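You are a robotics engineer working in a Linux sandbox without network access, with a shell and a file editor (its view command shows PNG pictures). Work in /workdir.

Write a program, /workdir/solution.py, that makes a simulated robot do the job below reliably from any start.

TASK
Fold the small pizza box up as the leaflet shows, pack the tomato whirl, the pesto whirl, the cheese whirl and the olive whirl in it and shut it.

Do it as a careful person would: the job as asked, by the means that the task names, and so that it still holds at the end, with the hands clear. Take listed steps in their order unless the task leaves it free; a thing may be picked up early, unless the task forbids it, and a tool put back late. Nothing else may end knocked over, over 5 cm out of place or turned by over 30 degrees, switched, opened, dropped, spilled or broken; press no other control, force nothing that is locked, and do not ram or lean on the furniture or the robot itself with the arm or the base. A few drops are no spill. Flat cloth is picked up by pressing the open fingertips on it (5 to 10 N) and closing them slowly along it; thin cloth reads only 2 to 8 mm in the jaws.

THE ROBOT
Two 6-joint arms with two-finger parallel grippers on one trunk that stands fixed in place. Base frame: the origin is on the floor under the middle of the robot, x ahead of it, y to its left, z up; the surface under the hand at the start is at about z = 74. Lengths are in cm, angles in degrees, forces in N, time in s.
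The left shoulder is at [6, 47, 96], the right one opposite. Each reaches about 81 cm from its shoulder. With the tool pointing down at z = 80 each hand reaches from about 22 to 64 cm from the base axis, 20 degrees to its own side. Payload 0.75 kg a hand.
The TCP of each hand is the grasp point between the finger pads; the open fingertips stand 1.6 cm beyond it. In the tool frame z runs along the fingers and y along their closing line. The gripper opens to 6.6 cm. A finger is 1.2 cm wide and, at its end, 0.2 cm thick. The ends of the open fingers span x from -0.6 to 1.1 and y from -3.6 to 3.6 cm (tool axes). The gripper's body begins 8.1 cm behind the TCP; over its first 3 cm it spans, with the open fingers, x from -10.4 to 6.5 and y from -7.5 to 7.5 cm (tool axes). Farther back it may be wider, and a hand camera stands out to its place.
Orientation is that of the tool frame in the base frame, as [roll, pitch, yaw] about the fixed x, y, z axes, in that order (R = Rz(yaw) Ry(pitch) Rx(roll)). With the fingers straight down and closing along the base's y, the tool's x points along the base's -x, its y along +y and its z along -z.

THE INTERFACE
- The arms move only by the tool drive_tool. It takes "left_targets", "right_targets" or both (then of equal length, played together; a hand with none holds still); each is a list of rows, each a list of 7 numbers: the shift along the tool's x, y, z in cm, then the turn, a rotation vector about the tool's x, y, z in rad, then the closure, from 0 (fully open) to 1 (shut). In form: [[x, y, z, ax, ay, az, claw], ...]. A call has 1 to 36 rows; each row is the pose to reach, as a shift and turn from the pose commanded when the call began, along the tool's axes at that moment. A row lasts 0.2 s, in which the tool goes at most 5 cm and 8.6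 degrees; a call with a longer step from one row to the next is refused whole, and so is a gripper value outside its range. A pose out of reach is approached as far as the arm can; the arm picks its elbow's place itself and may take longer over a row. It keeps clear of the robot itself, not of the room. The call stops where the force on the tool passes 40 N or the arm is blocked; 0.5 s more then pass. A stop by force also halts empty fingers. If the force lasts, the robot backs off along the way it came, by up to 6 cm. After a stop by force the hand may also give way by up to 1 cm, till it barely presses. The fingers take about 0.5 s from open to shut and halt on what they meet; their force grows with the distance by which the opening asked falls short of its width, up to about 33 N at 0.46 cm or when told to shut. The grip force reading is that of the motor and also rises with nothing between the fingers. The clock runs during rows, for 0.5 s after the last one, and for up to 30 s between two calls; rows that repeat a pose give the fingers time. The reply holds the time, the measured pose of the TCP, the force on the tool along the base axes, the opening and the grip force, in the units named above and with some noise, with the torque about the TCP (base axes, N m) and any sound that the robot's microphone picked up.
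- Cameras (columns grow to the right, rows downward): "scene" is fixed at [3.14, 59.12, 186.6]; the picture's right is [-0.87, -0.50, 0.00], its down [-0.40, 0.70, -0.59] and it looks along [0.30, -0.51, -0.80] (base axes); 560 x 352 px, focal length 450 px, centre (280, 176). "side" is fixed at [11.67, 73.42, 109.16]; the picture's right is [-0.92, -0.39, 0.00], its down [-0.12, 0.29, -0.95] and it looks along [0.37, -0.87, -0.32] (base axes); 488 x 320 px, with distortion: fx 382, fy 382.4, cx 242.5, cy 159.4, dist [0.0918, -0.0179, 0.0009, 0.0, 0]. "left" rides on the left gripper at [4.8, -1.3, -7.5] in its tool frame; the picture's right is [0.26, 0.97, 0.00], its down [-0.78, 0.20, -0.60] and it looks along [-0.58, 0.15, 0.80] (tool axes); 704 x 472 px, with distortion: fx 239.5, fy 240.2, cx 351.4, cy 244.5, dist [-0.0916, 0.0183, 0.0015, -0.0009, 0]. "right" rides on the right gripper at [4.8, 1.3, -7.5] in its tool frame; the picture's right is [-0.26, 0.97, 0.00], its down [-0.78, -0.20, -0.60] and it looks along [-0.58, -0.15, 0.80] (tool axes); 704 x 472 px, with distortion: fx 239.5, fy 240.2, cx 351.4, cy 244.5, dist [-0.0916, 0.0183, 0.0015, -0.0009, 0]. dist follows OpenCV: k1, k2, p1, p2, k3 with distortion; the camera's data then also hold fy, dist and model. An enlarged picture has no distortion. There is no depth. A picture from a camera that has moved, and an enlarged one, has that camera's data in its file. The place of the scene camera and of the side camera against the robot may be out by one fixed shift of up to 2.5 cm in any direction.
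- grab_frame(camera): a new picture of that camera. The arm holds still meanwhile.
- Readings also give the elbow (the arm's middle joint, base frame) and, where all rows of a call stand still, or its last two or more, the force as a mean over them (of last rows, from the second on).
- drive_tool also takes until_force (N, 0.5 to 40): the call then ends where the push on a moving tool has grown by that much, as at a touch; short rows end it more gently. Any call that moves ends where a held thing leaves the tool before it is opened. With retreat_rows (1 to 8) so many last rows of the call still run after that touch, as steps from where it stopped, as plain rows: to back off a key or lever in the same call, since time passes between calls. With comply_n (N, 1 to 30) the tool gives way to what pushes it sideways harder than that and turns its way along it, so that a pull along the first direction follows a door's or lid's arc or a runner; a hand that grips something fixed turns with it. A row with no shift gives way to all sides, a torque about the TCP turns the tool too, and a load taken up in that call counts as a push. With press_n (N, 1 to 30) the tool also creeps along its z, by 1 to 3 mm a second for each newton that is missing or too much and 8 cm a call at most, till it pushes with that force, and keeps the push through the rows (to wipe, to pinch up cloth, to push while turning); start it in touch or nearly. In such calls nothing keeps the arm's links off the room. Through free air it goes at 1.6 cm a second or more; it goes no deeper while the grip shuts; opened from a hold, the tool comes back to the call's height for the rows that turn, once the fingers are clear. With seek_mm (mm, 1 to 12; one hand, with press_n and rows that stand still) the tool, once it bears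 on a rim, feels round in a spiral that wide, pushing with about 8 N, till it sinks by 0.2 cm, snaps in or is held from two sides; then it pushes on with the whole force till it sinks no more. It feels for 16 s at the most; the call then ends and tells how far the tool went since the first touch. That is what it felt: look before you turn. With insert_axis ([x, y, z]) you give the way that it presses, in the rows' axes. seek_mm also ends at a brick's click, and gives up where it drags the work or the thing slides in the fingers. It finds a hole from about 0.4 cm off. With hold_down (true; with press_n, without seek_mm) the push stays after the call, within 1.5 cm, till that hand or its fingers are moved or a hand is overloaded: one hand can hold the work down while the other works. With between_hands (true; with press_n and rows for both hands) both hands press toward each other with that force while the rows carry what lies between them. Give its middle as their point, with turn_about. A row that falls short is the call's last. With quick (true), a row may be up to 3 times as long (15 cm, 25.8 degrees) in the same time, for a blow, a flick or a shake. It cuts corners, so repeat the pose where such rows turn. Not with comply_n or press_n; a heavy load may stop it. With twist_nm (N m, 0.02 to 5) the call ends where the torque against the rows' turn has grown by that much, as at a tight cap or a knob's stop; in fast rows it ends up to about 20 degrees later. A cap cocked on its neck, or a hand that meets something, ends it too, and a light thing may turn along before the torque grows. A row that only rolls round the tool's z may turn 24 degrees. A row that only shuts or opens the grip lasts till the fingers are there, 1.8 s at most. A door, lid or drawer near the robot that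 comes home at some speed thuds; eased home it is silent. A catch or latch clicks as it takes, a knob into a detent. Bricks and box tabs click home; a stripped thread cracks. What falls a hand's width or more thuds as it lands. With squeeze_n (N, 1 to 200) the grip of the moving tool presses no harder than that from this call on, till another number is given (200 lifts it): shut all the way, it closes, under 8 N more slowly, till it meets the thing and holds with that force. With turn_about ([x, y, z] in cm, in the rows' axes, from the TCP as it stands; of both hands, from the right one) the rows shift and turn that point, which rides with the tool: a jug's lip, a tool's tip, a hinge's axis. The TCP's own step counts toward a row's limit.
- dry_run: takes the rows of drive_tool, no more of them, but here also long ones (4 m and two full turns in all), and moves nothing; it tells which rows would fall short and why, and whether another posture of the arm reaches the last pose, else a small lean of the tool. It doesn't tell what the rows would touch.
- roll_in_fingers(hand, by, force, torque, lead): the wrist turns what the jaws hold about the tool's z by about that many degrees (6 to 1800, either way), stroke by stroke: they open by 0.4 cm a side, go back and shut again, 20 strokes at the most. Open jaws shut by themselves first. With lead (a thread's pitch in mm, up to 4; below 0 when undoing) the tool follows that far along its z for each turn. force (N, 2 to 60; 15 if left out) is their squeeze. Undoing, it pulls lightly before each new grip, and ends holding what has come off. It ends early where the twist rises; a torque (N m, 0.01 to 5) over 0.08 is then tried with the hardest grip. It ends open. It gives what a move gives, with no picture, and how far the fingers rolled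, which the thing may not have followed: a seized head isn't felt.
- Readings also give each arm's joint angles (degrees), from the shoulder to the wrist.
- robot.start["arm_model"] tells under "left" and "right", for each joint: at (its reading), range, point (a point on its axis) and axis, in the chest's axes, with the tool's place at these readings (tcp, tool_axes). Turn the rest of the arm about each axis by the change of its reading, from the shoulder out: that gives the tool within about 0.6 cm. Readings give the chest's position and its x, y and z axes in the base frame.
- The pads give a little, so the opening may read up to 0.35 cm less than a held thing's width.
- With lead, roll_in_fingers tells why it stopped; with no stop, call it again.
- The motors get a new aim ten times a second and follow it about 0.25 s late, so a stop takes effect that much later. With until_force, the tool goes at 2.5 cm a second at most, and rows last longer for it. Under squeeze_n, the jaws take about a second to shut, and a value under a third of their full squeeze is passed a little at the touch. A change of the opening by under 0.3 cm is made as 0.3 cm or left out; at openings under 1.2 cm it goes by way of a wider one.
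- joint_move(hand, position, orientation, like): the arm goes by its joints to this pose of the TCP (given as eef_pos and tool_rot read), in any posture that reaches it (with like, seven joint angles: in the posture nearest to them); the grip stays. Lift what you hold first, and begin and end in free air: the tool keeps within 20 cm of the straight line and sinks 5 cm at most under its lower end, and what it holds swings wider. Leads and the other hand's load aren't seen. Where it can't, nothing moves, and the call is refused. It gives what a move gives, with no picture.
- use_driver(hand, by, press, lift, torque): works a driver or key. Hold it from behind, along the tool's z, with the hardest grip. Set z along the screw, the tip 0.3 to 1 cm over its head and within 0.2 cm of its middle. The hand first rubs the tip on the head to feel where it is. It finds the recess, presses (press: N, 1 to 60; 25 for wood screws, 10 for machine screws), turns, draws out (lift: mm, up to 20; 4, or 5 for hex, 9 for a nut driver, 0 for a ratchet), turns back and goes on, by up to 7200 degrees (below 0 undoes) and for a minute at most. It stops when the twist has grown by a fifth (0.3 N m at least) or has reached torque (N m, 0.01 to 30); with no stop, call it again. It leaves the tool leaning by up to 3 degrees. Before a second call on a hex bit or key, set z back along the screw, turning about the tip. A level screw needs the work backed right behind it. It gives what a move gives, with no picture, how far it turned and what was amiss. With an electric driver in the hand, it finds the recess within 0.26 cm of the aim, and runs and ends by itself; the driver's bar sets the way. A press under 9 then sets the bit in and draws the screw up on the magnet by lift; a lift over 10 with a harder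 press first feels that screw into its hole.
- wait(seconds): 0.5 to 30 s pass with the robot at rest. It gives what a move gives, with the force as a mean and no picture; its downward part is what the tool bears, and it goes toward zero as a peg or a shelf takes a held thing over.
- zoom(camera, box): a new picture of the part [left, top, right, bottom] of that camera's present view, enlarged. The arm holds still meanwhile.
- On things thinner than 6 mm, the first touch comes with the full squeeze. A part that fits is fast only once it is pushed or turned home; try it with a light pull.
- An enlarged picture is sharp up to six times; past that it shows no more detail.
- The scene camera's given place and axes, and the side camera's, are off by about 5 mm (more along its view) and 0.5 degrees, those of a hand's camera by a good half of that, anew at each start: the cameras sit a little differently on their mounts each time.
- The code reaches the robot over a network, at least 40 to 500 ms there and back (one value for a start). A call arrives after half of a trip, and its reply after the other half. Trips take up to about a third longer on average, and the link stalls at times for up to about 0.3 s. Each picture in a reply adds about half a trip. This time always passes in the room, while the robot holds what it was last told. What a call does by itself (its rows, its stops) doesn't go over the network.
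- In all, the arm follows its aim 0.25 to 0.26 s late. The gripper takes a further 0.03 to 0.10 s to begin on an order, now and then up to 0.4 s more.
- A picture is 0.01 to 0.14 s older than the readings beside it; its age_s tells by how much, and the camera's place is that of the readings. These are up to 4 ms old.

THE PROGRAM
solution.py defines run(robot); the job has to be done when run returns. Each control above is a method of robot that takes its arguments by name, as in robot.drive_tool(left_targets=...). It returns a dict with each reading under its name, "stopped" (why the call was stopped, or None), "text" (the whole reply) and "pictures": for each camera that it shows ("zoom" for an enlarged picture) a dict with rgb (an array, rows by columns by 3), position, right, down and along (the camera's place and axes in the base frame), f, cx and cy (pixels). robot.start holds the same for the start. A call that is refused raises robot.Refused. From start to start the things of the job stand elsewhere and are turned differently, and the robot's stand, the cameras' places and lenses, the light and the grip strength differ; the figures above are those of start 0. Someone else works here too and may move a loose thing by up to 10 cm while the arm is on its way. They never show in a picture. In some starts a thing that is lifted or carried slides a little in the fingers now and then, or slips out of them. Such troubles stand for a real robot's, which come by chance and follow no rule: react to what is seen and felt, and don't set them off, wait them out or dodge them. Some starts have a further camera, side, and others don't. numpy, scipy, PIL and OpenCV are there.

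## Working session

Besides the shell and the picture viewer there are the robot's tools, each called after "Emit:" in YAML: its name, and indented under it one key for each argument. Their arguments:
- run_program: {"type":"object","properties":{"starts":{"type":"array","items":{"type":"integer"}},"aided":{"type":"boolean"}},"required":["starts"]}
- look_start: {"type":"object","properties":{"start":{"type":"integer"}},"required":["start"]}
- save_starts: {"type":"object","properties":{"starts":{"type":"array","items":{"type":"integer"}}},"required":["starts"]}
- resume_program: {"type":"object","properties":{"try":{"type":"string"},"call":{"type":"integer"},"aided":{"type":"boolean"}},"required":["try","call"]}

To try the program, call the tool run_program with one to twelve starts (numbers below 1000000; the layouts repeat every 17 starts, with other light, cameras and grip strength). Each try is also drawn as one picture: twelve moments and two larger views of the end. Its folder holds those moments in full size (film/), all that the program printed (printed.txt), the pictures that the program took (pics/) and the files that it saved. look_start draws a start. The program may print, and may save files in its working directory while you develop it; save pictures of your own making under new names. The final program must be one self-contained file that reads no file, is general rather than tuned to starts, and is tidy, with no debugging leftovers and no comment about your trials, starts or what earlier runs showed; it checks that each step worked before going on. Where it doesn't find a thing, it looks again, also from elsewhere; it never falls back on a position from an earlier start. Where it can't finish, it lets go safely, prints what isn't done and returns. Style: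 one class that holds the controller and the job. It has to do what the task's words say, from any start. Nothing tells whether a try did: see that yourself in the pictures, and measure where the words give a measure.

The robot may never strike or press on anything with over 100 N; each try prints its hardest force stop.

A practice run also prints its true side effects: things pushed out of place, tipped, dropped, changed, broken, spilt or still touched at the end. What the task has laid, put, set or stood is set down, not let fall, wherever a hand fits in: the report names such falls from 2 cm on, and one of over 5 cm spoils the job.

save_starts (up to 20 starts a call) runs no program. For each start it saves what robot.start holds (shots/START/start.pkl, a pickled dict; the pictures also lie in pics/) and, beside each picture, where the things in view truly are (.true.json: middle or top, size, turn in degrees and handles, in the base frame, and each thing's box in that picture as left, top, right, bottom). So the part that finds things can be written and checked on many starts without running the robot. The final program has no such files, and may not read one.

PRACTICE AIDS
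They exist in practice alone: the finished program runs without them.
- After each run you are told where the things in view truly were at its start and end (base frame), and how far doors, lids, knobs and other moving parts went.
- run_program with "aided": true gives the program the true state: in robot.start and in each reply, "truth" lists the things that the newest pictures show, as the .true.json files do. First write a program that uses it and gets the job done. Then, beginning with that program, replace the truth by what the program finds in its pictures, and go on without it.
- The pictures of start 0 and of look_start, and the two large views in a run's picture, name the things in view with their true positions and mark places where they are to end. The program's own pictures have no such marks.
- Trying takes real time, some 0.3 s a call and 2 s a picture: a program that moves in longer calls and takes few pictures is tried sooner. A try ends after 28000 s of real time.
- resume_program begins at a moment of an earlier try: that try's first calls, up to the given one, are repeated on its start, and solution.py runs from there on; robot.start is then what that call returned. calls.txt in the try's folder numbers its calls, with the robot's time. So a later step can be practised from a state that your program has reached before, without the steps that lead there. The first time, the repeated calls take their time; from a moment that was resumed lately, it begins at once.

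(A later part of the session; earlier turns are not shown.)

```bash
cd /workdir && cat p2_box.py p3_see.py
```

```text
    # ------------------------------------------------------------------ the box

    def build_blank(self):
        """The panels, a map of which one covers each spot of the flat blank, and points along their edges."""
        panels = [(name, parent, crease, out, np.array(half + [(-x, y) for x, y in half[::-1]], float))
                  for name, parent, crease, out, half in SPINE]
        for side, sign in SIDES.items():
            flip = np.array([sign, 1.0])
            panels += [(f"{side} {name}", f"{side} side" if parent == "side" else parent, flip * crease, flip * out,
                        flip * outline) for name, parent, crease, out, outline in PAIRS]
        self.index = {panel[0]: i for i, panel in enumerate(panels)}
        self.parent = [self.index.get(panel[1], -1) for panel in panels]
        self.crease = np.array([[*panel[2], CARD / 2] for panel in panels])
        self.outward = np.array([[*panel[3], 0.0] for panel in panels])
        self.hinge = np.cross(self.outward, UP)
        self.carried = np.zeros((len(panels), len(panels)), bool)
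        self.sheet = np.full((1200, 600), -1, np.int16)
        for i, panel in enumerate(panels):
            cv2.fillPoly(self.sheet, [np.round((panel[4] + [15, 22]) * 320).astype(np.int32)], i, shift=4)
            if i:
                self.carried[i] = self.carried[self.parent[i]]
                self.carried[i, i] = True
        loops = [(i, panel[4], 1) for i, panel in enumerate(panels)]
        loops += [(0, np.array(SLOT) * [sign, 1], -1) for sign in SIDES.values()]
        rows = []
        for i, corners, solid in loops:
            following = np.roll(corners, -1, 0)
            way = solid * np.sign(np.sum(corners[:, 0] * following[:, 1] - corners[:, 1] * following[:, 0]))
            for start, end in zip(corners, following):
                length, along = np.linalg.norm(end - start), self.unit(end - start)
                out, count = way * np.array([along[1], -along[0]]), round(length / 0.7)
                for k in range(count):
                    point = start + (k + 0.5) / count * (end - start)
                    other = self.panel_at(point + 0.08 * out)
                    fold = -1 if other < 0 else other if self.parent[other] == i else i if self.parent[i] == other else -1
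                    rows.append([i, fold, *point, 0, *along, 0, *out, 0, length / count])
        rows = np.array(rows)
        self.rim = SimpleNamespace(panel=rows[:, 0].astype(int), fold=rows[:, 1].astype(int), point=rows[:, 2:5],
                                   along=rows[:, 5:8], out=rows[:, 8:11], length=rows[:, 11])

    def panel_at(self, flat):
        cell = np.clip(np.round((flat[..., :2] + [15, 22]) * 20), 0, [599, 1199]).astype(int)
        return self.sheet[cell[..., 1], cell[..., 0]]

    def panel_frames(self, state):
        """The turn and shift that take each panel from the flat blank to its place in the room."""
        roll, pitch, yaw = state[TURN]
        turns, shifts = [self.rot([roll, pitch, 0]) @ self.rot(UP, yaw)], [state[PLACE]]
        for i, angle in list(enumerate(state[FOLDS]))[1:]:
            parent = self.parent[i]
            turns.append(turns[parent] @ self.rot(self.hinge[i], angle))
            shifts.append(shifts[parent] + (turns[parent] - turns[i]) @ self.crease[i])
        return np.array(turns), np.array(shifts)

    def outline(self):
        """Points along the edges of all panels, in the room."""
        turns, shifts = self.panel_frames(self.state)
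        return np.einsum("nij,nj->ni", turns[self.rim.panel], self.rim.point) + shifts[self.rim.panel]

    @property
    def yaw(self):
        return self.state[TURN][2]

    def way(self, x, y, z=0.0):
        """A direction of the box frame in the room."""
        return self.rot(UP, self.yaw) @ [x, y, z]

    def spot(self, x, y, z=0.0):
        """A point of the box frame in the room."""
        return self.state[PLACE] + self.way(x, y, z)

    def in_box(self, point):
        """A point of the room in the box frame."""
        return (point - self.state[PLACE]) @ self.rot(UP, self.yaw)

    def placed(self, name, flat, angles=()):
        """Where a point of a panel is, and how the panel is turned, were these creases at these angles."""
        state = self.state.copy()
        for crease, angle in dict(angles).items():
            state[FOLDS.start + self.index[crease]] = angle
        turns, shifts = self.panel_frames(state)
        turn = turns[self.index[name]]
        return turn @ [*flat, CARD / 2] + shifts[self.index[name]], turn

    def angle(self, *names):
        return sum(self.state[FOLDS][self.index[name]] for name in names)

    def expect(self, name, angle, doubt):
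        """Forget what was seen of a crease."""
        i = FOLDS.start + self.index[name]
        self.state[i] = angle
        self.spread[i], self.spread[:, i] = 0, 0
        self.spread[i, i] = doubt ** 2

    def disturb(self, shift=1.0, turn=4.0, folds=0.7):
        """Allow for the box having been touched."""
        folds = folds * np.where(self.state[FOLDS][1:] > 5, 1, 0.2)
        self.spread += np.diag(np.r_[np.zeros(12), shift, shift, 0, 0, 0, turn, 0, folds] ** 2)

    # ------------------------------------------------------------------ seeing

    def take(self, hand):
        """A new picture of a hand's camera."""
        return self.prepare(hand, self.robot.grab_frame(camera=hand)["pictures"][hand])

    def prepare(self, hand, picture):
        """A picture's colours and its camera's place on the tool."""
        joints = self.joints(hand)
        tip, frame = self.forward(hand, joints)[:2]
        axes = Rotation.from_matrix(np.array([picture[key] for key in ("right", "down", "along")]).T).as_matrix()
        logs = np.log(cv2.GaussianBlur(picture["rgb"].astype(np.float32), (0, 0), 0.7) + 6)
        view = SimpleNamespace(
            hand=hand, joints=joints, rgb=picture["rgb"], gap=self.opening(hand), size=np.array(logs.shape[1::-1]),
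            seat=(np.array(picture["position"]) - tip) @ frame + TIP, sight=frame.T @ axes,
            focal=np.array([picture["f"], picture.get("fy") or picture["f"]]),
            centre=np.array([picture["cx"], picture["cy"]], float),
            lens=np.zeros(5) if picture.get("dist") is None else np.array(picture["dist"], float),
            light=logs.mean(2), warm=logs[..., 0] - logs[..., 2])
        arm = self.arms[hand]
        if arm.cast is None:
            arm.cast = np.clip(np.median(view.warm[-60:, np.r_[:90, -90:0]]), -0.15, 0.15)
        view.warm -= arm.cast
        view.card = np.clip((view.warm - np.interp(view.light, np.log([190, 230]), [0.12, 0.03])) / 0.1, 0, 1)
        view.fingers = self.own_fingers(view)
        view.free = 1 - cv2.dilate(self.dark_parts(view) | view.fingers, np.ones((7, 7)))
        view.layers = np.dstack([view.light, view.warm, view.card, view.free]).astype(np.float32)
        return view

    @staticmethod
    def dark_parts(view):
        """Broad, dark and colourless patches: the arms and the tray."""
        dark = ((np.abs(cv2.blur(view.warm, (3, 3))) < 0.17) & (view.light < np.log(95))).astype(np.uint8)
        dark = cv2.morphologyEx(dark, cv2.MORPH_OPEN, np.ones((3, 3)))
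        dark = cv2.morphologyEx(dark, cv2.MORPH_CLOSE, np.ones((5, 5)))
        count, patches = cv2.connectedComponents(dark)
        broad = np.zeros(count, np.uint8)
        broad[np.unique(patches[cv2.morphologyEx(dark, cv2.MORPH_OPEN, np.ones((15, 15))) > 0])] = 1
        return broad[patches]

    def own_fingers(self, view):
        mask = np.zeros(view.light.shape, np.uint8)
        camera = self.on_tool(view, self.arms[view.hand].mount)
        for sign in (1, -1):
            outer, first, second, inner = self.project(view, camera, (FINGER + [0, view.gap / 2, 0]) * [1, sign, 1])
            wedge = [first + 700 * self.unit(outer - first), first, second, second + 700 * self.unit(inner - second)]
            cv2.fillConvexPoly(mask, np.round(wedge).astype(np.int32), 1)
        held = self.arms[view.hand].held
        if held is not None:
            cv2.fillConvexPoly(mask, cv2.convexHull(np.round(self.project(view, camera, held)).astype(np.int32)), 1)
        return mask

    def on_tool(self, view, mount):
        return view.seat + mount[:3], self.rot(mount[3:]) @ view.sight

    def camera(self, view, state):
        """Where the camera truly was, its axes, and the points and axes of the joints that carried it."""
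        tip, frame, points, axes = self.forward(view.hand, view.joints + state[OFFSETS[view.hand]])
        seat, sight = self.on_tool(view, self.arms[view.hand].mount)
        return tip + frame @ (seat - TIP), frame @ sight, points, axes

    @staticmethod
    def project(view, camera, points):
        local = (points - camera[0]) @ camera[1]
        depth = np.maximum(local[..., 2], 0.05)
        x, y = local[..., 0] / depth, local[..., 1] / depth
        k1, k2, p1, p2, k3 = view.lens
        r = np.minimum(x * x + y * y, 6)
        bent = [x * k + 2 * p1 * x * y + p2 * (r + 2 * x * x), y * k + p1 * (r + 2 * y * y) + 2 * p2 * x * y]
        return np.stack(bent, -1) * view.focal + view.centre

    @staticmethod
    def sample(layer, pixels):
        pixels = np.clip(pixels, -9, 9999).astype(np.float32)
        return cv2.remap(layer, pixels[..., 0], pixels[..., 1], cv2.INTER_LINEAR)

    def find_mount(self, view):
        """How the camera sits on the hand, from the outlines of the two open fingers."""
        points, tangents = [], []
        for sign in (1, -1):
            corners = (FINGER + [0, view.gap / 2, 0]) * [1, sign, 1]
            for start, end, count in zip(corners, corners[1:], (10, 4, 10)):
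                points += [start + (k + 1) / (count + 1) * (end - start) for k in range(count)]
                tangents += [sign * (end - start)] * count
        points, tangents = np.array(points), np.array(tangents)
        grey, doubt, best = np.exp(view.light), np.array([0.35, 0.35, 0.45, 0.3, 0.3, 0.3]), (-1, None)
        for attempt in range(8):
            mount = self.random.normal(0, doubt) * (attempt > 0)
            for reach in (20, 14, 8, 5, 3, 2):
                pixels = self.project(view, self.on_tool(view, mount), points)
                along = self.unit(self.project(view, self.on_tool(view, mount), points + 0.01 * tangents) - pixels)
                normal, steps = along[:, ::-1] * [-1, 1], np.arange(-reach, reach + 0.1, 0.25)
                profile = self.sample(grey, pixels[:, None] + steps[:, None] * normal[:, None])
                rise = (profile[:, 4:] - profile[:, :-4]) / (profile[:, :-4] + 20)
                miss, strength = steps[2:-2][rise.argmax(1)], np.clip(rise.max(1) / 0.15, 0, 1)
                slope = np.array([((self.project(view, self.on_tool(view, mount + 0.01 * unit), points) - pixels)
                                   * normal).sum(1) * 100 for unit in np.eye(6)]).T
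                step = np.zeros(6)
                for _ in range(4):
                    weight = strength / (1 + ((slope @ step - miss) / (0.3 * reach)) ** 2)
                    step = np.linalg.solve(slope.T @ (slope * weight[:, None]) + np.diag(doubt ** -2),
                                           slope.T @ (weight * miss) - mount / doubt ** 2)
                mount = mount + step
            best = max(best, (weight.mean(), mount), key=lambda fit: fit[0])
        return best

    def edges(self, view, state, panels, reach):
        """Where these panels' edges should show, and how much like an edge the picture is across each."""
        rim, camera = self.rim, self.camera(view, state)
        turns, shifts = self.panel_frames(state)
        eye = np.einsum("pij,pi->pj", turns, camera[0] - shifts)
        face = CARD * (eye[:, 2] > CARD / 2)
        fold = np.where(rim.fold >= 0, state[FOLDS][rim.fold], 0)
        i = np.flatnonzero(panels[rim.panel] & ((rim.fold < 0) | (fold > 25)))
        own = rim.panel[i]
        inset = face[own] / 2 * np.tan(np.radians(np.clip(fold[i], 0, 130)) / 2)
        flat = rim.point[i] + face[own, None] * UP - inset[:, None] * rim.out[i]
        points = np.einsum("nij,nj->ni", turns[own], flat) + shifts[own]
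        pixels = self.project(view, camera, points)
        local = (points[None] - shifts[:, None]) @ turns - eye[:, None]
        part = (face - eye[:, 2])[:, None] / (local[..., 2] + 1e-9)
        hidden = self.panel_at(eye[:, None] + part[..., None] * local) == np.arange(len(turns))[:, None]
        hidden &= (part > 0) & ((1 - part) * np.linalg.norm(points - camera[0], axis=1) > 0.25)
        shown = ~hidden.any(0) & ((pixels > 4) & (pixels < view.size - 5)).all(1)
        if shown.sum() < 2:
            return None
        i, own, points, pixels = i[shown], own[shown], points[shown], pixels[shown]
        moves = np.stack([self.project(view, camera, points + 0.01 * unit) - pixels for unit in np.eye(3)], 2) * 100
        along = np.einsum("nij,njk,nk->ni", moves, turns[own], rim.along[i]) * rim.length[i, None]
        normal = self.unit(along)[:, ::-1] * [1, -1]
        slope = np.einsum("ni,nij->nj", normal, moves)
        outward = np.sign(np.einsum("nj,njk,nk->n", slope, turns[own], rim.out[i]))[:, None]
        normal, slope, steps = normal * outward, slope * outward, np.arange(-reach - 3, reach + 4)
        line = pixels[:, None] + steps[:, None] * normal[:, None]
        profile = sum(self.sample(view.layers, line + k * along[:, None]) for k in (-0.3, 0, 0.3)) / 3
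        change = np.linalg.norm(profile[:, 2:, :2] - profile[:, :-2, :2], axis=2) / 0.1
        middle = change[:, 2:-2]
        peak = np.clip(middle / (np.maximum(change[:, 1:-3], change[:, 3:-1]) + 1e-6), 0, 1) ** 4
        free = np.minimum(profile[:, :-6, 3], profile[:, 6:, 3]) > 0.99
        like = middle ** 2 / (1 + middle ** 2) * peak * (0.1 + 0.9 * profile[:, :-6, 2]) * free
        return SimpleNamespace(own=own, points=points, pixels=pixels, slope=slope, like=like, steps=steps[3:-3],
                               weight=np.clip(np.linalg.norm(along, axis=1) / 10, 0, 1), free=free[:, reach],
                               crease=rim.fold[i] >= 0, camera=camera, turns=turns, shifts=shifts)

    def agreement(self, view, state, panels, blur=1.5):
        """The evidence for these panels being there, and how much of their edges is in view."""
        edges = self.edges(view, state, panels, int(2 * blur) + 1)
        if edges is None:
            return 0.0, 0.0
        found = (edges.like * np.exp(-0.5 * (edges.steps / blur) ** 2)).max(1)
        weight = edges.weight * edges.free * np.where(edges.crease, 0.3, 1)
        return (weight * (found - 0.3)).sum(), weight.sum()

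    def refine(self, view, state, panels, blurs):
        """Pull the model's edges onto the picture's, against what was known before."""
        prior = information = np.linalg.inv(self.spread)
        for blur in blurs:
            edges = self.edges(view, state, panels, int(2.5 * blur) + 1)
            if edges is None:
                break
            odds = edges.like * np.exp(-0.5 * (edges.steps / blur) ** 2)
            total = odds.sum(1) + 1e-9
            miss = odds @ edges.steps / total
            scatter = odds @ edges.steps ** 2 / total - miss ** 2
            weight = 0.3 * edges.weight * total / (total + 0.3) / (scatter + 0.15 * blur ** 2 + 1)

            def swing(pivots, axes):
                arms = np.cross(edges.points[:, None] - pivots, edges.slope[:, None])
                return np.radians((arms * axes).sum(2))

            creases = np.einsum("pij,pj->pi", edges.turns, self.crease) + edges.shifts
            hinges = np.einsum("pij,pj->pi", edges.turns, self.hinge)
            slope = np.zeros((len(miss), len(state)))
            slope[:, OFFSETS[view.hand]] = -swing(*edges.camera[2:])
            slope[:, PLACE] = edges.slope
            slope[:, TURN] = swing(state[PLACE], np.eye(3))
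            slope[:, FOLDS] = swing(creases, hinges) * self.carried[edges.own]
            step = np.zeros(len(state))
            for _ in range(3):
                robust = weight / (1 + ((slope @ step - miss) / (blur + 0.5)) ** 2)
                information = slope.T @ (slope * robust[:, None]) + prior
                step = np.linalg.solve(information, slope.T @ (robust * miss) + prior @ (self.state - state))
            state = state + step
        return state, information

    def surprise(self, state):
        change = state - self.state
        return change @ np.linalg.solve(self.spread, change)

    def fit(self, view, starts=()):
        """The state that best explains a picture, how sure it is, and the evidence for it."""
        doubts = np.sqrt(np.diag(self.spread)[FOLDS])
        loose = doubts > 6
        firm = ~self.carried[:, loose].any(1)
        everything = np.ones(len(loose), bool)
        if not len(starts):
            root = np.linalg.cholesky(self.spread)
            starts = [self.state + root @ self.random.normal(0, 1.2, len(root)) * (k > 0) for k in range(8)]
        fits = []
        for k, start in enumerate(starts):
            start = np.r_[start[:FOLDS.start], self.state[FOLDS]]
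            state = self.refine(view, start, firm, (16, 12, 9, 6, 4, 3, 2))[0]
            evidence, amount = self.agreement(view, state, firm)
            fits.append((evidence - 0.3 * self.surprise(state), state))
            if k >= 1 and max(fit[0] for fit in fits) > max(0.45 * amount, 25):
                break
        state = max(fits, key=lambda fit: fit[0])[1]
        for _ in range(2 if loose.sum() > 1 else 1):
            for i in np.flatnonzero(loose):
                later = loose & self.carried[:, i] & (np.arange(len(loose)) != i)
                panels = self.carried[:, i] & ~self.carried[:, later].any(1)
                mean = self.state[FOLDS][i]
                angles = np.arange(0, min(mean + 4 * doubts[i], 180), 2.5)
                scores = []
                for angle in angles:
                    state[FOLDS.start + i] = angle
                    odd = np.log1p(((angle - mean) / doubts[i]) ** 2)
                    scores.append(self.agreement(view, state, panels, 2.5)[0] - 0.5 * odd)
                state[FOLDS.start + i] = angles[np.argmax(scores)]
        state, information = self.refine(view, state, everything, (3, 2.5, 2, 1.5, 1.2))
        evidence, amount = self.agreement(view, state, everything)
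        return SimpleNamespace(state=state, spread=np.linalg.inv(information), evidence=evidence, amount=amount)

    def candidates(self, view, reach, swing):
        """Likely places of the box around the expected one, by the card's colour in and around its outline."""
        upright = np.r_[self.state[:12], 0, 0, self.state[PLACE][2], 0, 0, 0, self.state[FOLDS]]
        turns, shifts = self.panel_frames(upright)
        rim, pick = self.rim, np.flatnonzero(self.rim.fold < 0)[::3]
        points, signs = [], []
        for offset in (-1.2, 1.2):
            flat, own = rim.point[pick] + offset * rim.out[pick], rim.panel[pick]
            placed = np.einsum("nij,nj->ni", turns[own], flat) + shifts[own]
            keep = (self.panel_at(flat) < 0) & (placed[:, 2] < shifts[0][2] + 1) if offset > 0 else own >= 0
            points.append(placed[keep])
            signs.append(np.full(keep.sum(), -np.sign(offset) / max(keep.sum(), 1)))
        points, signs = np.vstack(points), np.concatenate(signs)
        card = view.card * np.clip((0.95 - view.warm) / 0.15, 0, 1)
        layer = cv2.GaussianBlur(((2 * card - 1) * view.free).astype(np.float32), (0, 0), 3)
        grid = np.arange(-reach, reach + 0.1, 1.5)
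        places = np.stack(np.meshgrid(grid, grid, [0.0]), -1).reshape(-1, 3) + [*self.state[PLACE][:2], 0]
        camera, found = self.camera(view, self.state), []
        for yaw in self.yaw + np.arange(-swing, swing + 0.1, 6):
            pixels = self.project(view, camera, points @ self.rot(UP, yaw).T + places[:, None])
            scores = self.sample(layer, pixels) @ signs
            found.append((scores.max(), *places[scores.argmax(), :2], yaw))
        starts = []
        for _, x, y, yaw in sorted(found, reverse=True)[:8]:
            starts.append(self.state.copy())
            starts[-1][[PLACE.start, PLACE.start + 1, TURN.stop - 1]] = x, y, yaw
        return starts

    def locate(self, view, shapes=(), reach=12, swing=36):
        """Update the estimate from a picture, trying these shapes of the strip. False if the box isn't found."""
        self.spread[OFFSETS[view.hand], OFFSETS[view.hand]] += np.diag([0.1, 0.1, 0.15, 0.3, 0.3, 0.2]) ** 2
        self.disturb(0.05, 0.2, 0.1)
        fits = []
        for shape in shapes or [()]:
            for name, angle in zip(STRIP, shape):
                self.expect(name, angle, 5.5)
            fits.append(self.fit(view))
        best = max(fits, key=lambda fit: fit.evidence)
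        if best.evidence < max(0.35 * best.amount, 15):
            known = self.spread.copy()
            self.disturb(0.7 * reach, 0.6 * swing)
            moved = self.fit(view, self.candidates(view, reach, swing))
            best, self.spread = moved if moved.evidence > best.evidence + 6 else best, known
        if best.evidence < max(0.15 * best.amount, 8):
            return False
        self.state, self.spread = best.state, best.spread
        self.state[FOLDS] = np.maximum(self.state[FOLDS], -0.5)
        return True

    def look(self, hand, shapes=()):
        if not self.locate(self.take(hand), shapes):
            raise Stuck("the box isn't where it was expected")

    def overlook(self, hand, x, y):
        """A picture from high above a point, with the camera looking nearly straight down."""
        self.travel(hand, self.goal(np.array([x, y, self.state[PLACE][2] + 25]), self.pointing(0, 25, 180), OPEN), 3)
        return self.take(hand)

    def find_box(self, swing):
        """Look for the box from one place after another, and give the picture that shows it."""
        for x, y in ((36, 14), (44, 24), (32, 28), (44, 6)):
            view = self.overlook("left", x, y)
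            if self.locate(view, reach=27, swing=swing):
                return view
        raise Stuck("the box isn't to be seen")

    def find_table(self, views):
        """The edges of the table around the blank, as outward normals and distances from the origin."""
        points = []
        for view in views:
            plane, logs, shown = self.from_above(view, self.state[PLACE], 40, self.state[PLACE][2], 0.5)
            top = (logs[..., 0] - logs[..., 2] - self.arms[view.hand].cast < -0.15) & shown
            top = cv2.morphologyEx(top.astype(np.uint8), cv2.MORPH_OPEN, np.ones((5, 5)))
            blank = cv2.dilate((self.panel_at(self.in_box(plane)) >= 0).astype(np.uint8), np.ones((7, 7)))
            patches = cv2.connectedComponents(top | blank)[1]
            points.append(plane[(patches == patches[80, 80]) & (top > 0)])
        self.table = ConvexHull(np.vstack(points + [self.outline()])[:, :2]).equations

    def find_things(self):
        """Calibrate both cameras, and find the blank, the table and the tray."""
        for hand in HANDS:
            self.arms[hand].mount = self.find_mount(self.take(hand))[1]
        first = self.take("left")
        self.locate(first, reach=27, swing=177)
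        self.tray = np.mean([whirl.top for whirl in self.loose_whirls(len(PLACES))], 0)
        self.find_table([first, self.find_box(177)])

    def from_above(self, view, middle, reach, height, pitch):
        """A picture laid on a level plane: the plane's points, their log colours, and which ones are in view."""
        grid = np.arange(-reach, reach + 0.01, pitch)
        plane = np.stack(np.broadcast_arrays(middle[0] + grid[:, None], middle[1] + grid, height), -1)
        pixels = self.project(view, self.camera(view, self.state), plane)
        logs = np.log(self.sample(cv2.GaussianBlur(view.rgb.astype(np.float32), (0, 0), 0.7), pixels) + 6)
        return plane, logs, self.sample(1.0 - view.fingers, pixels) > 0.99

    def whirls(self, view, middle, reach):
        """The whirls around a point, best first: round, golden things with a rim and a spiral."""
        plane, logs, shown = self.from_above(view, middle, reach + 4, self.state[PLACE][2] + TRAY + WHIRL_HEIGHT, 0.15)
        shown = cv2.erode(shown.astype(np.float32), np.ones((5, 5)))
        x, y = np.mgrid[-28:29, -28:29] * 0.15
        radius, bearing = np.hypot(x, y), np.arctan2(y, x)

        def mean(layer, low, high, wave=1):
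            ring = (radius >= low) & (radius < high)
            return (cv2.filter2D(layer * shown, -1, ring * wave / ring.sum())
                    / np.maximum(cv2.filter2D(shown, -1, ring / ring.sum()), 0.7))

        down, across = np.gradient(cv2.GaussianBlur(logs, (0, 0), 0.7), axis=(0, 1))
        energy = (down ** 2 + across ** 2).sum(2) + 0.04 ** 2
        straight, slanted = (down ** 2 - across ** 2).sum(2) / energy, 2 * (down * across).sum(2) / energy
        spiral, rim = (mean(straight, low, high, np.cos(2 * bearing)) + mean(slanted, low, high, np.sin(2 * bearing))
                       for low, high in ((0.6, 2.2), (2.3, 2.9)))
        golden = np.clip(logs[..., :2].mean(2) - logs[..., 2] - 0.7 * self.arms[view.hand].cast, 0, 1)
        inner = mean(golden, 0, 2.5)
        score = (0.4 * spiral + 0.6 * rim + 0.5 * (inner - mean(golden, 3.4, 4.2))) * np.clip(inner / 0.4, 0, 1)
        found = []
        peaks = (score == cv2.dilate(score, np.ones((41, 41)))) & (score > 0.55)
        for i, j in np.argwhere(peaks[26:-26, 26:-26]) + 26:
            colours = logs[i - 11:i + 12, j - 11:j + 12].mean((0, 1))
            weight = np.maximum(score[i - 2:i + 3, j - 2:j + 3] - 0.9 * score[i, j], 0)[..., None]
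            found.append(SimpleNamespace(top=(plane[i - 2:i + 3, j - 2:j + 3] * weight).sum((0, 1)) / weight.sum(), score=score[i, j],
                                         red=colours[0] - colours[1], light=colours[:2].mean()))
        return sorted(found, key=lambda whirl: -whirl.score)
```

```bash
cd /workdir && sed -n 1,330p p4_job.py
```

```text
    # ------------------------------------------------------------------ placing the box

    def facing(self, hand):
        """The azimuth from this hand's end of the box toward the other."""
        return self.yaw + (90 if hand == "left" else -90)

    def hover(self, hand, place, shapes=()):
        """Bring the hand over a pose that depends on the box, look, and correct till it is there."""
        for _ in range(4):
            self.travel(hand, place())
            self.look(hand, shapes)
            if np.linalg.norm(place().tip - self.pose(hand)[0]) < 1.5:
                return

    def carried_to(self, places, points):
        """Points that go with the box, were it at each of these places (x, y, yaw)."""
        x, y, z = self.in_box(np.array(points)).T
        moved = places[:, :1] + 1j * places[:, 1:2] + (x + 1j * y) * np.exp(1j * np.radians(places[:, 2:]))
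        return np.stack(np.broadcast_arrays(moved.real, moved.imag, z + self.state[PLACE][2]), -1)

    def slack(self, places, work):
        """For each place of the box, the least room that it and these poses of the hands have to spare."""
        level = self.state[PLACE][2]
        card = self.carried_to(places, self.outline()[::12])
        borne = [self.spot(x, y) for x in (-7, 7) for y in (-7, 7)]
        margins = [60.5 - card[..., 0], np.linalg.norm(card - self.tray, axis=2) - 13]
        for hand, goals in work.items():
            tips = [goal.tip + sign * OPEN / 2 * goal.frame[:, 1] for goal in goals for sign in (1, -1)]
            wrists = self.carried_to(places, [goal.tip - HAND * goal.frame[:, 2] for goal in goals])
            reach = np.linalg.norm(wrists - self.arms[hand].points[1], axis=2)
            margins += [REACH - reach, reach - 28, self.carried_to(places, tips)[..., 0] - 23]
            borne += [tip for tip in tips if tip[2] < level + 1.5]
        margins.append(-(self.carried_to(places, borne)[..., :2] @ self.table[:, :2].T + self.table[:, 2]).max(2))
        return np.hstack(margins).min(1)

    def arrange(self, home, **work):
        """Move the box, if need be, to where the hands can take up these poses; an idle hand is parked."""
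        grid = np.stack(np.meshgrid(np.arange(28, 49), np.arange(0, 27), np.arange(156, 235, 6)), -1).reshape(-1, 3)
        places = np.vstack([[*self.state[PLACE][:2], self.yaw], grid])
        scores = (np.minimum(self.slack(places, work), 2) - 0.1 * np.linalg.norm(places[:, :2] - home, axis=1)
                  - 0.06 * np.abs(self.wrap(places[:, 2] - 180)))
        if scores[0] < scores.max() - 1:
            self.park("right")
            self.bring(places[scores.argmax()])
        for hand in HANDS:
            if hand not in work:
                self.park(hand)

    def bring(self, place):
        """Slide the box to a place (x, y, yaw): by a wall if one stands, else under the fingertips."""
        walls = [wall for wall in ("front", "right side", "left side") if self.angle(wall) > 60]
        ends = np.array([[*self.state[PLACE][:2], self.yaw], place])
        wall = max(walls, default=None,
                   key=lambda wall: min(self.slack(ends, {"left": [self.on_wall(wall, 0)]}).sum(), 0) + (wall == "front"))
        for _ in range(2 if wall else 7):
            self.hover("left", lambda: self.on_wall(wall, OPEN, 12) if wall else self.on_base(8))
            shift, turn = np.r_[place[:2] - self.state[PLACE][:2], 0], self.wrap(place[2] - self.yaw)
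            if np.linalg.norm(shift) < 1.5 and abs(turn) < 5:
                return
            if wall:
                self.pull(wall, shift, turn)
            else:
                part = min(1.4, 7 / (np.linalg.norm(shift) + 0.1), 25 / (abs(turn) + 0.1))
                self.drag(part * shift, part * turn)
        self.look("left")

    def displace(self, shift, turn):
        self.state[PLACE] += shift
        self.state[TURN.stop - 1] += turn

    def on_base(self, height, press=0.0):
        return self.goal(self.spot(0, 0, height), self.pointing(self.facing("left")), OPEN, -press * UP)

    def drag(self, shift, turn):
        """Press the left fingertips on the base and slide it; it follows them only in part."""
        self.settle("left", self.on_base(1.2))
        self.go("left", self.on_base(CARD), self.on_base(CARD, 10), step=0.5)
        self.displace(shift, turn)
        self.move("left", self.on_base(CARD, 10), step=0.7, turn=3)
        self.lift("left", 8)
        self.displace(-0.35 * shift, -0.35 * turn)
        self.disturb(0.5 + 0.2 * np.linalg.norm(shift), 3 + 0.3 * abs(turn))

    def on_wall(self, wall, gap, height=2.5):
        """The left hand's jaws round the finished front wall or a side wall."""
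        if wall == "front":
            return self.goal(self.spot(0, -8.28, height), self.pointing(self.yaw + 180), gap)
        out = SIDES[wall.split()[0]] * (8.15 + 3 / np.tan(np.radians(self.angle(wall))))
        return self.goal(self.spot(out, -2, height), self.pointing(self.facing("left")), gap)

    def pull(self, wall, shift, turn):
        """Take a wall in the left hand's jaws and slide the box by it."""
        self.settle("left", self.on_wall(wall, 3.5, 6.5))
        self.go("left", self.on_wall(wall, 3.5), step=1)
        self.go("left", self.goal(gap=0), hold=4, squeeze_n=10)
        goals = []
        for _ in range(6):
            self.displace(shift / 6, turn / 6)
            goals.append(self.on_wall(wall, 0))
        self.disturb(0.5 + 0.05 * np.linalg.norm(shift), 3 + 0.1 * abs(turn))
        self.go("left", *goals, step=1, turn=3, hold=2)
        self.go("left", self.on_wall(wall, 3.5), self.goal(rest=2), self.on_wall(wall, OPEN, 12), squeeze_n=200)

    def pinning(self, hand, y, height=CARD, press=0.0, rest=0):
        frame = self.pointing(self.yaw + 90, 30, self.facing(hand))
        return self.goal(self.spot(0, y, height), frame, OPEN, -press * UP, rest=rest)

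    def pin(self, hand, y):
        """Hold the blank down on its middle line with the open fingertips."""
        self.hover(hand, lambda: self.pinning(hand, y, 10))
        self.settle(hand, self.pinning(hand, y, 1.5))
        self.go(hand, self.pinning(hand, y, press=1, rest=2), self.pinning(hand, y, press=12), step=0.5)

    # ------------------------------------------------------------------ sides, wings and flap

    @staticmethod
    def job(hand, panel, at, outer, width=0.0):
        """A hand at work on a panel: the place on its crease, which finger is outside, and the panel's width."""
        return SimpleNamespace(hand=hand, panel=panel, at=at, outer=outer, width=width)

    def jaws(self, job, inside, roll, width, height=CARD, press=0.0, gap=None, rest=0):
        """The hand astride a crease: one fingertip this far inside it, and rolled about that tip."""
        inward = -self.way(*self.outward[self.index[job.panel]])
        toward = np.degrees(np.arctan2(inward[1], inward[0]))
        across = -inward * np.cos(np.radians(roll)) + UP * np.sin(np.radians(roll))
        tip = self.spot(*job.at, height) + inside * inward + width / 2 * across
        return self.goal(tip, self.pointing(toward + 90 * job.outer, -roll, toward), width if gap is None else gap,
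                         -press * UP, -job.outer * width / 2 * (roll > -4), rest)

    def span(self, job, inside, angle, roll):
        """The opening at which the outer finger touches the panel."""
        angle, roll, radius = np.radians(angle), np.radians(roll), np.linspace(0, job.width, 60)
        x = -radius * np.cos(angle) - CARD / 2 * np.sin(angle) - inside
        z = radius * np.sin(angle) - CARD / 2 * (1 + np.cos(angle))
        across, up = z * np.sin(roll) - x * np.cos(roll), x * np.sin(roll) + z * np.cos(roll)
        return across[up >= 0].max() if (up >= 0).any() else across[-1]

    def prise(self, job, most, press=14):
        """Raise a flat or low panel: pinch its edge against a fingertip on its neighbour and roll the hand."""
        hand, angle = job.hand, np.radians(self.angle(job.panel))
        edge, rise = job.width * np.cos(angle), max(job.width * np.sin(angle) - CARD / 2, 0)
        inside, flat = OPEN - edge, rise < 0.8
        if flat:
            above = self.jaws(job, inside - 0.6, -7, OPEN, 1.8)
            inside, roll = inside + 0.6, 3
            landing = [self.jaws(job, inside - 1.2, -7, OPEN, 0.8, 3, rest=1),
                       self.jaws(job, inside, -7, OPEN, 0.8, 2, rest=1), self.jaws(job, inside, -4.5, OPEN, 0.5, press)]
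            pinch = [self.jaws(job, inside, tilt, OPEN, max(CARD, -0.115 * tilt), press, gap)
                     for tilt, gap in zip(np.linspace(-4.5, roll, 12), np.linspace(OPEN, OPEN - 1.3, 12))]
        else:
            above, roll = self.jaws(job, inside - 0.5, 0, OPEN, 1.6), 0
            landing = [self.jaws(job, inside - 0.5, 0, OPEN, 0.6), self.jaws(job, inside, 0, OPEN, 0.6),
                       self.jaws(job, inside, 0, OPEN, press=1, rest=1), self.jaws(job, inside, 0, OPEN, press=press)]
            pinch = [self.jaws(job, inside, 0, OPEN, press=press, gap=OPEN - 2, rest=3)]
        self.settle(hand, above)
        held = self.move(hand, *landing, step=0.4, turn=2) and self.move(hand, *pinch, hold=2, squeeze_n=8)
        width, reached = self.opening(hand), 0
        inside, reach = inside - (OPEN - width) / 2, width - edge
        held = held and (width > OPEN - 1.2 or not flat)
        self.arms[hand].gap = width - 0.5
        for rolls in np.linspace(roll, most, 7)[1:].reshape(3, 2) if held else ():
            goals = []
            for roll in rolls:
                along = min(rise + reach * np.sin(np.radians(roll)), job.width)
                width = np.sqrt(job.width ** 2 - along ** 2) + reach * np.cos(np.radians(roll))
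                goals.append(self.jaws(job, inside, roll, width, press=press, gap=width - 0.5))
            reached = roll + np.degrees(np.arcsin(along / job.width))
            held = self.move(hand, *goals, turn=3, carrying=True)
            if not held or (flat and self.opening(hand) < width - 0.45):
                break
        self.let_go(job, inside, roll)
        return reached

    def bend(self, job, target, most):
        """Fold a steep panel over: one fingertip holds its neighbour down while the other closes on it."""
        hand, angle = job.hand, self.angle(job.panel)
        inside = min(OPEN - job.width * np.cos(np.radians(angle)) - 0.6, job.width + 0.3)
        self.settle(hand, self.jaws(job, inside, 0, OPEN, 1.5))
        self.go(hand, self.jaws(job, inside, 0, OPEN, press=1, rest=2), self.jaws(job, inside, 0, OPEN, press=12), step=0.5)
        for angles in np.linspace(angle, target, 16).reshape(4, 4):
            rolls = np.clip(0.8 * (angles - max(angle, 65)), 0, most)
            goals = [self.jaws(job, inside, roll, self.span(job, inside, bent, roll), press=np.interp(bent, (80, 130), (12, 18)))
                     for bent, roll in zip(angles, rolls)]
            if not self.move(hand, *goals, turn=4, squeeze_n=200):
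                break
        self.let_go(job, inside, rolls[-1])

    def let_go(self, job, inside, roll):
        """Open the jaws about the inner fingertip, so that the panel springs back freely, and lift the hand."""
        self.arms[job.hand].gap = self.opening(job.hand)
        for press in (10, 2, 0):
            if self.move(job.hand, self.jaws(job, inside, 0.6 * roll, OPEN, press=press),
                         self.jaws(job, inside, 0.3 * roll, OPEN, press=0.4 * press),
                         self.jaws(job, inside, 0.1 * roll, OPEN, 0.8), self.jaws(job, inside, 0, OPEN, 7),
                         step=1.5, turn=4, squeeze_n=200):
                return
        raise Stuck(f"the {job.hand} hand is caught")

    def fold_poses(self, *jobs):
        return [self.jaws(job, OPEN - job.width, roll, OPEN) for job in jobs for roll in (-7, 20, 44)]

    def fold(self, job, home, rest, target, most):
        """Crease a panel that lies beside a flat one, in stages, till it stays at about the angle of rest."""
        bends = 0
        for _ in range(12):
            self.arrange(home, **{job.hand: self.fold_poses(job)})
            self.hover(job.hand, lambda: self.jaws(job, 1.5, 0, OPEN, 9))
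            angle = self.angle(job.panel)
            if angle >= rest + 5 - 5 * min(bends, 3):
                return
            if angle < 50:
                reached = self.prise(job, 41 if angle < 12 else 32 if angle < 22 else 46)
            else:
                reached = min(target, 135) if angle < 58 else target
                self.bend(job, reached, most)
                bends += reached == target
            self.expect(job.panel, (max(0.6 * reached - 8, angle) + angle) / 2, 15)
            self.disturb()
        raise Stuck(f"the {job.panel} doesn't stay up")

    def fold_sides(self):
        jobs = [self.job("left", f"{side} side", (8.15 * sign, -2), -sign, 5.1) for side, sign in SIDES.items()]
        self.arrange((40, 17), left=self.fold_poses(*jobs))
        here = np.array([[*self.state[PLACE][:2], self.yaw]])
        for job in sorted(jobs, key=lambda job: -min(self.slack(here, {"left": self.fold_poses(job)})[0], 1)):
            self.fold(job, (40, 17), 73, 146, 40)

    def fold_wings(self):
        for side, sign in SIDES.items():
            self.fold(self.job("right", f"{side} wing", (7.7 * sign, 24), sign, 4.3), (38, 14), 86, 172, 30)

    def fold_flap(self):
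        self.fold(self.job("right", "flap", (0, 30.05), -1, 4.3), (38, 14), 60, 135, 30)

    # ------------------------------------------------------------------ the ears

    def fork(self, side, end, flip, angle, gap, lift=0.0, wall=86):
        """The jaws round an ear from above, with the ear and its side wall at these angles."""
        name, y = f"{side} {end} ear", 12.6 if end == "back" else -12.6
        point = self.placed(name, (SIDES[side] * 10.6, y), {name: angle, f"{side} side": wall})[0]
        across = flip * self.placed(name, (0, 0), {name: angle, f"{side} side": 90})[1][:, 2]
        return self.goal(point + lift * UP, np.c_[np.cross(UP, across), across, -UP], gap)

    def fold_ear(self, side, end, target):
        """Take an ear between the left hand's fingers and turn it well past square."""
        name, rest = f"{side} {end} ear", 0.6 * (target - 12)
        flip = min((1, -1), key=lambda flip: self.strain(
            "left", [self.fork(side, end, flip, angle, 0) for angle in (0, 50, 100, 150)]))
        self.expect(name, self.angle(name), 7)
        for _ in range(4):
            self.hover("left", lambda: self.fork(side, end, flip, self.angle(name), OPEN, 8))
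            first, wall = self.angle(name), self.angle(f"{side} side")
            if first > 62:
                return
            self.settle("left", self.fork(side, end, flip, first, 4, 4.5, wall))
            self.go("left", self.fork(side, end, flip, first, 4, 0, wall), self.fork(side, end, flip, first, 0.6), step=1, hold=3)
            self.go("left", *[self.fork(side, end, flip, angle, 0.6) for angle in np.linspace(first, target, 18)], hold=2)
            self.go("left", *[self.fork(side, end, flip, angle, 0.6) for angle in np.linspace(target, rest, 8)],
                    self.fork(side, end, flip, rest, 2.5), self.goal(rest=2), self.fork(side, end, flip, rest, 2.5, 8))
            self.expect(name, rest - 6, 15)
            self.disturb(0.3, 1, 3)
        raise Stuck(f"the {name} doesn't stay in")

    def fold_ears(self, end):
        forks = [self.fork(side, end, 1, angle, 0) for side in SIDES for angle in (0, 70, 150)]
        self.arrange((38, 17), left=forks, right=[self.pinning("right", 24)])
        self.pin("right", 24)
        for side in SIDES:
            self.fold_ear(side, end, 152 if end == "front" else 156)
        self.lift("right")

    def round_corner(self, side, angle, flip, height=3.2):
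        """One fingertip outside the side wall and the other behind its back ear, with the ear at this angle."""
        sign, sine, cosine = SIDES[side], np.sin(np.radians(angle)), np.cos(np.radians(angle))
        room = np.interp(angle, (60, 80, 105, 170), (1.1, 1.0, 0.25, 0.15))
        anvil = self.spot(sign * (8.15 + room), np.interp(angle, (60, 150), (6.6, 4.2)), height)
        pusher = self.spot(sign * (8.15 - 4.1 * sine + room * cosine), 8.33 + 4.1 * cosine + room * sine, height)
        across = flip * self.unit(pusher - anvil)
        return self.goal((anvil + pusher) / 2, np.c_[np.cross(UP, across), across, -UP],
                         min(np.linalg.norm(pusher - anvil), OPEN))

    def square_ear(self, side):
        """Squeeze a back ear flat against its side wall, so that it stays square."""
        name = f"{side} back ear"
        for pinches in range(4):
            self.arrange((38, 18), left=[self.round_corner(side, angle, 1) for angle in (65, 170)])
            flip = min((1, -1), key=lambda flip: self.strain("left", [self.round_corner(side, angle, flip) for angle in (65, 170)]))
            self.hover("left", lambda: self.round_corner(side, 62, flip, 12))
            if pinches and self.angle(name) > 90 - 4 * pinches:
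                return
            first = np.clip(self.angle(name) - 15, 55, 70)
            self.settle("left", self.round_corner(side, first, flip, 6.5))
            self.go("left", self.round_corner(side, first, flip), step=1)
            goals = [self.round_corner(side, angle, flip) for angle in np.linspace(first, 178, 16)]
            self.move("left", *goals, hold=2)
            self.go("left", *goals[::-2], goals[0], self.round_corner(side, first, flip, 12))
            self.expect(name, 90, 8)
            self.disturb(2, 4)
        raise Stuck(f"the {name} doesn't stay square")

    def square_ears(self):
        for side in SIDES:
            self.square_ear(side)

    # ------------------------------------------------------------------ the front wall

    def outer_tip(self, inside, height, roll, width=OPEN, push=(0, 0), rest=0):
        """The left hand astride the front crease, placed by its outer fingertip, which pushes inward and down."""
        goal = self.jaws(self.job("left", "front", (0, -8.65), 1), inside + width * np.cos(np.radians(roll)), roll, width,
                         height - width * np.sin(np.radians(roll)), rest=rest)
        goal.finger, goal.push = width / 2, self.way(0, push[0], -push[1])
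        return goal

    def astride(self, inner, outer, press=0.0, rest=0):
        """The left hand with its two fingertips at these places, each given as (inside the front crease, height)."""
        inward, up = np.subtract(inner, outer)
        goal = self.outer_tip(*outer, -np.degrees(np.arctan2(up, inward)), np.hypot(inward, up), (0, press), rest)
        goal.finger = 0
        return goal

    def on_strip(self, reach, *angles):
        """A place on the outside of the inner wall, as (inside the front crease, height), at these angles."""
        point, turn = self.placed("inner", (0, -14.5 - reach), zip(STRIP, angles))
        return self.in_box(point - CARD / 2 * turn[:, 2])[1:] + [8.65, 0]

    def look_at_strip(self, shapes):
        self.hover("left", lambda: self.outer_tip(-7, 12, -25), shapes)

    def curl_strip(self):
        """Lift the flat strip's edge off the table with a fingertip that bears hard on it."""
```

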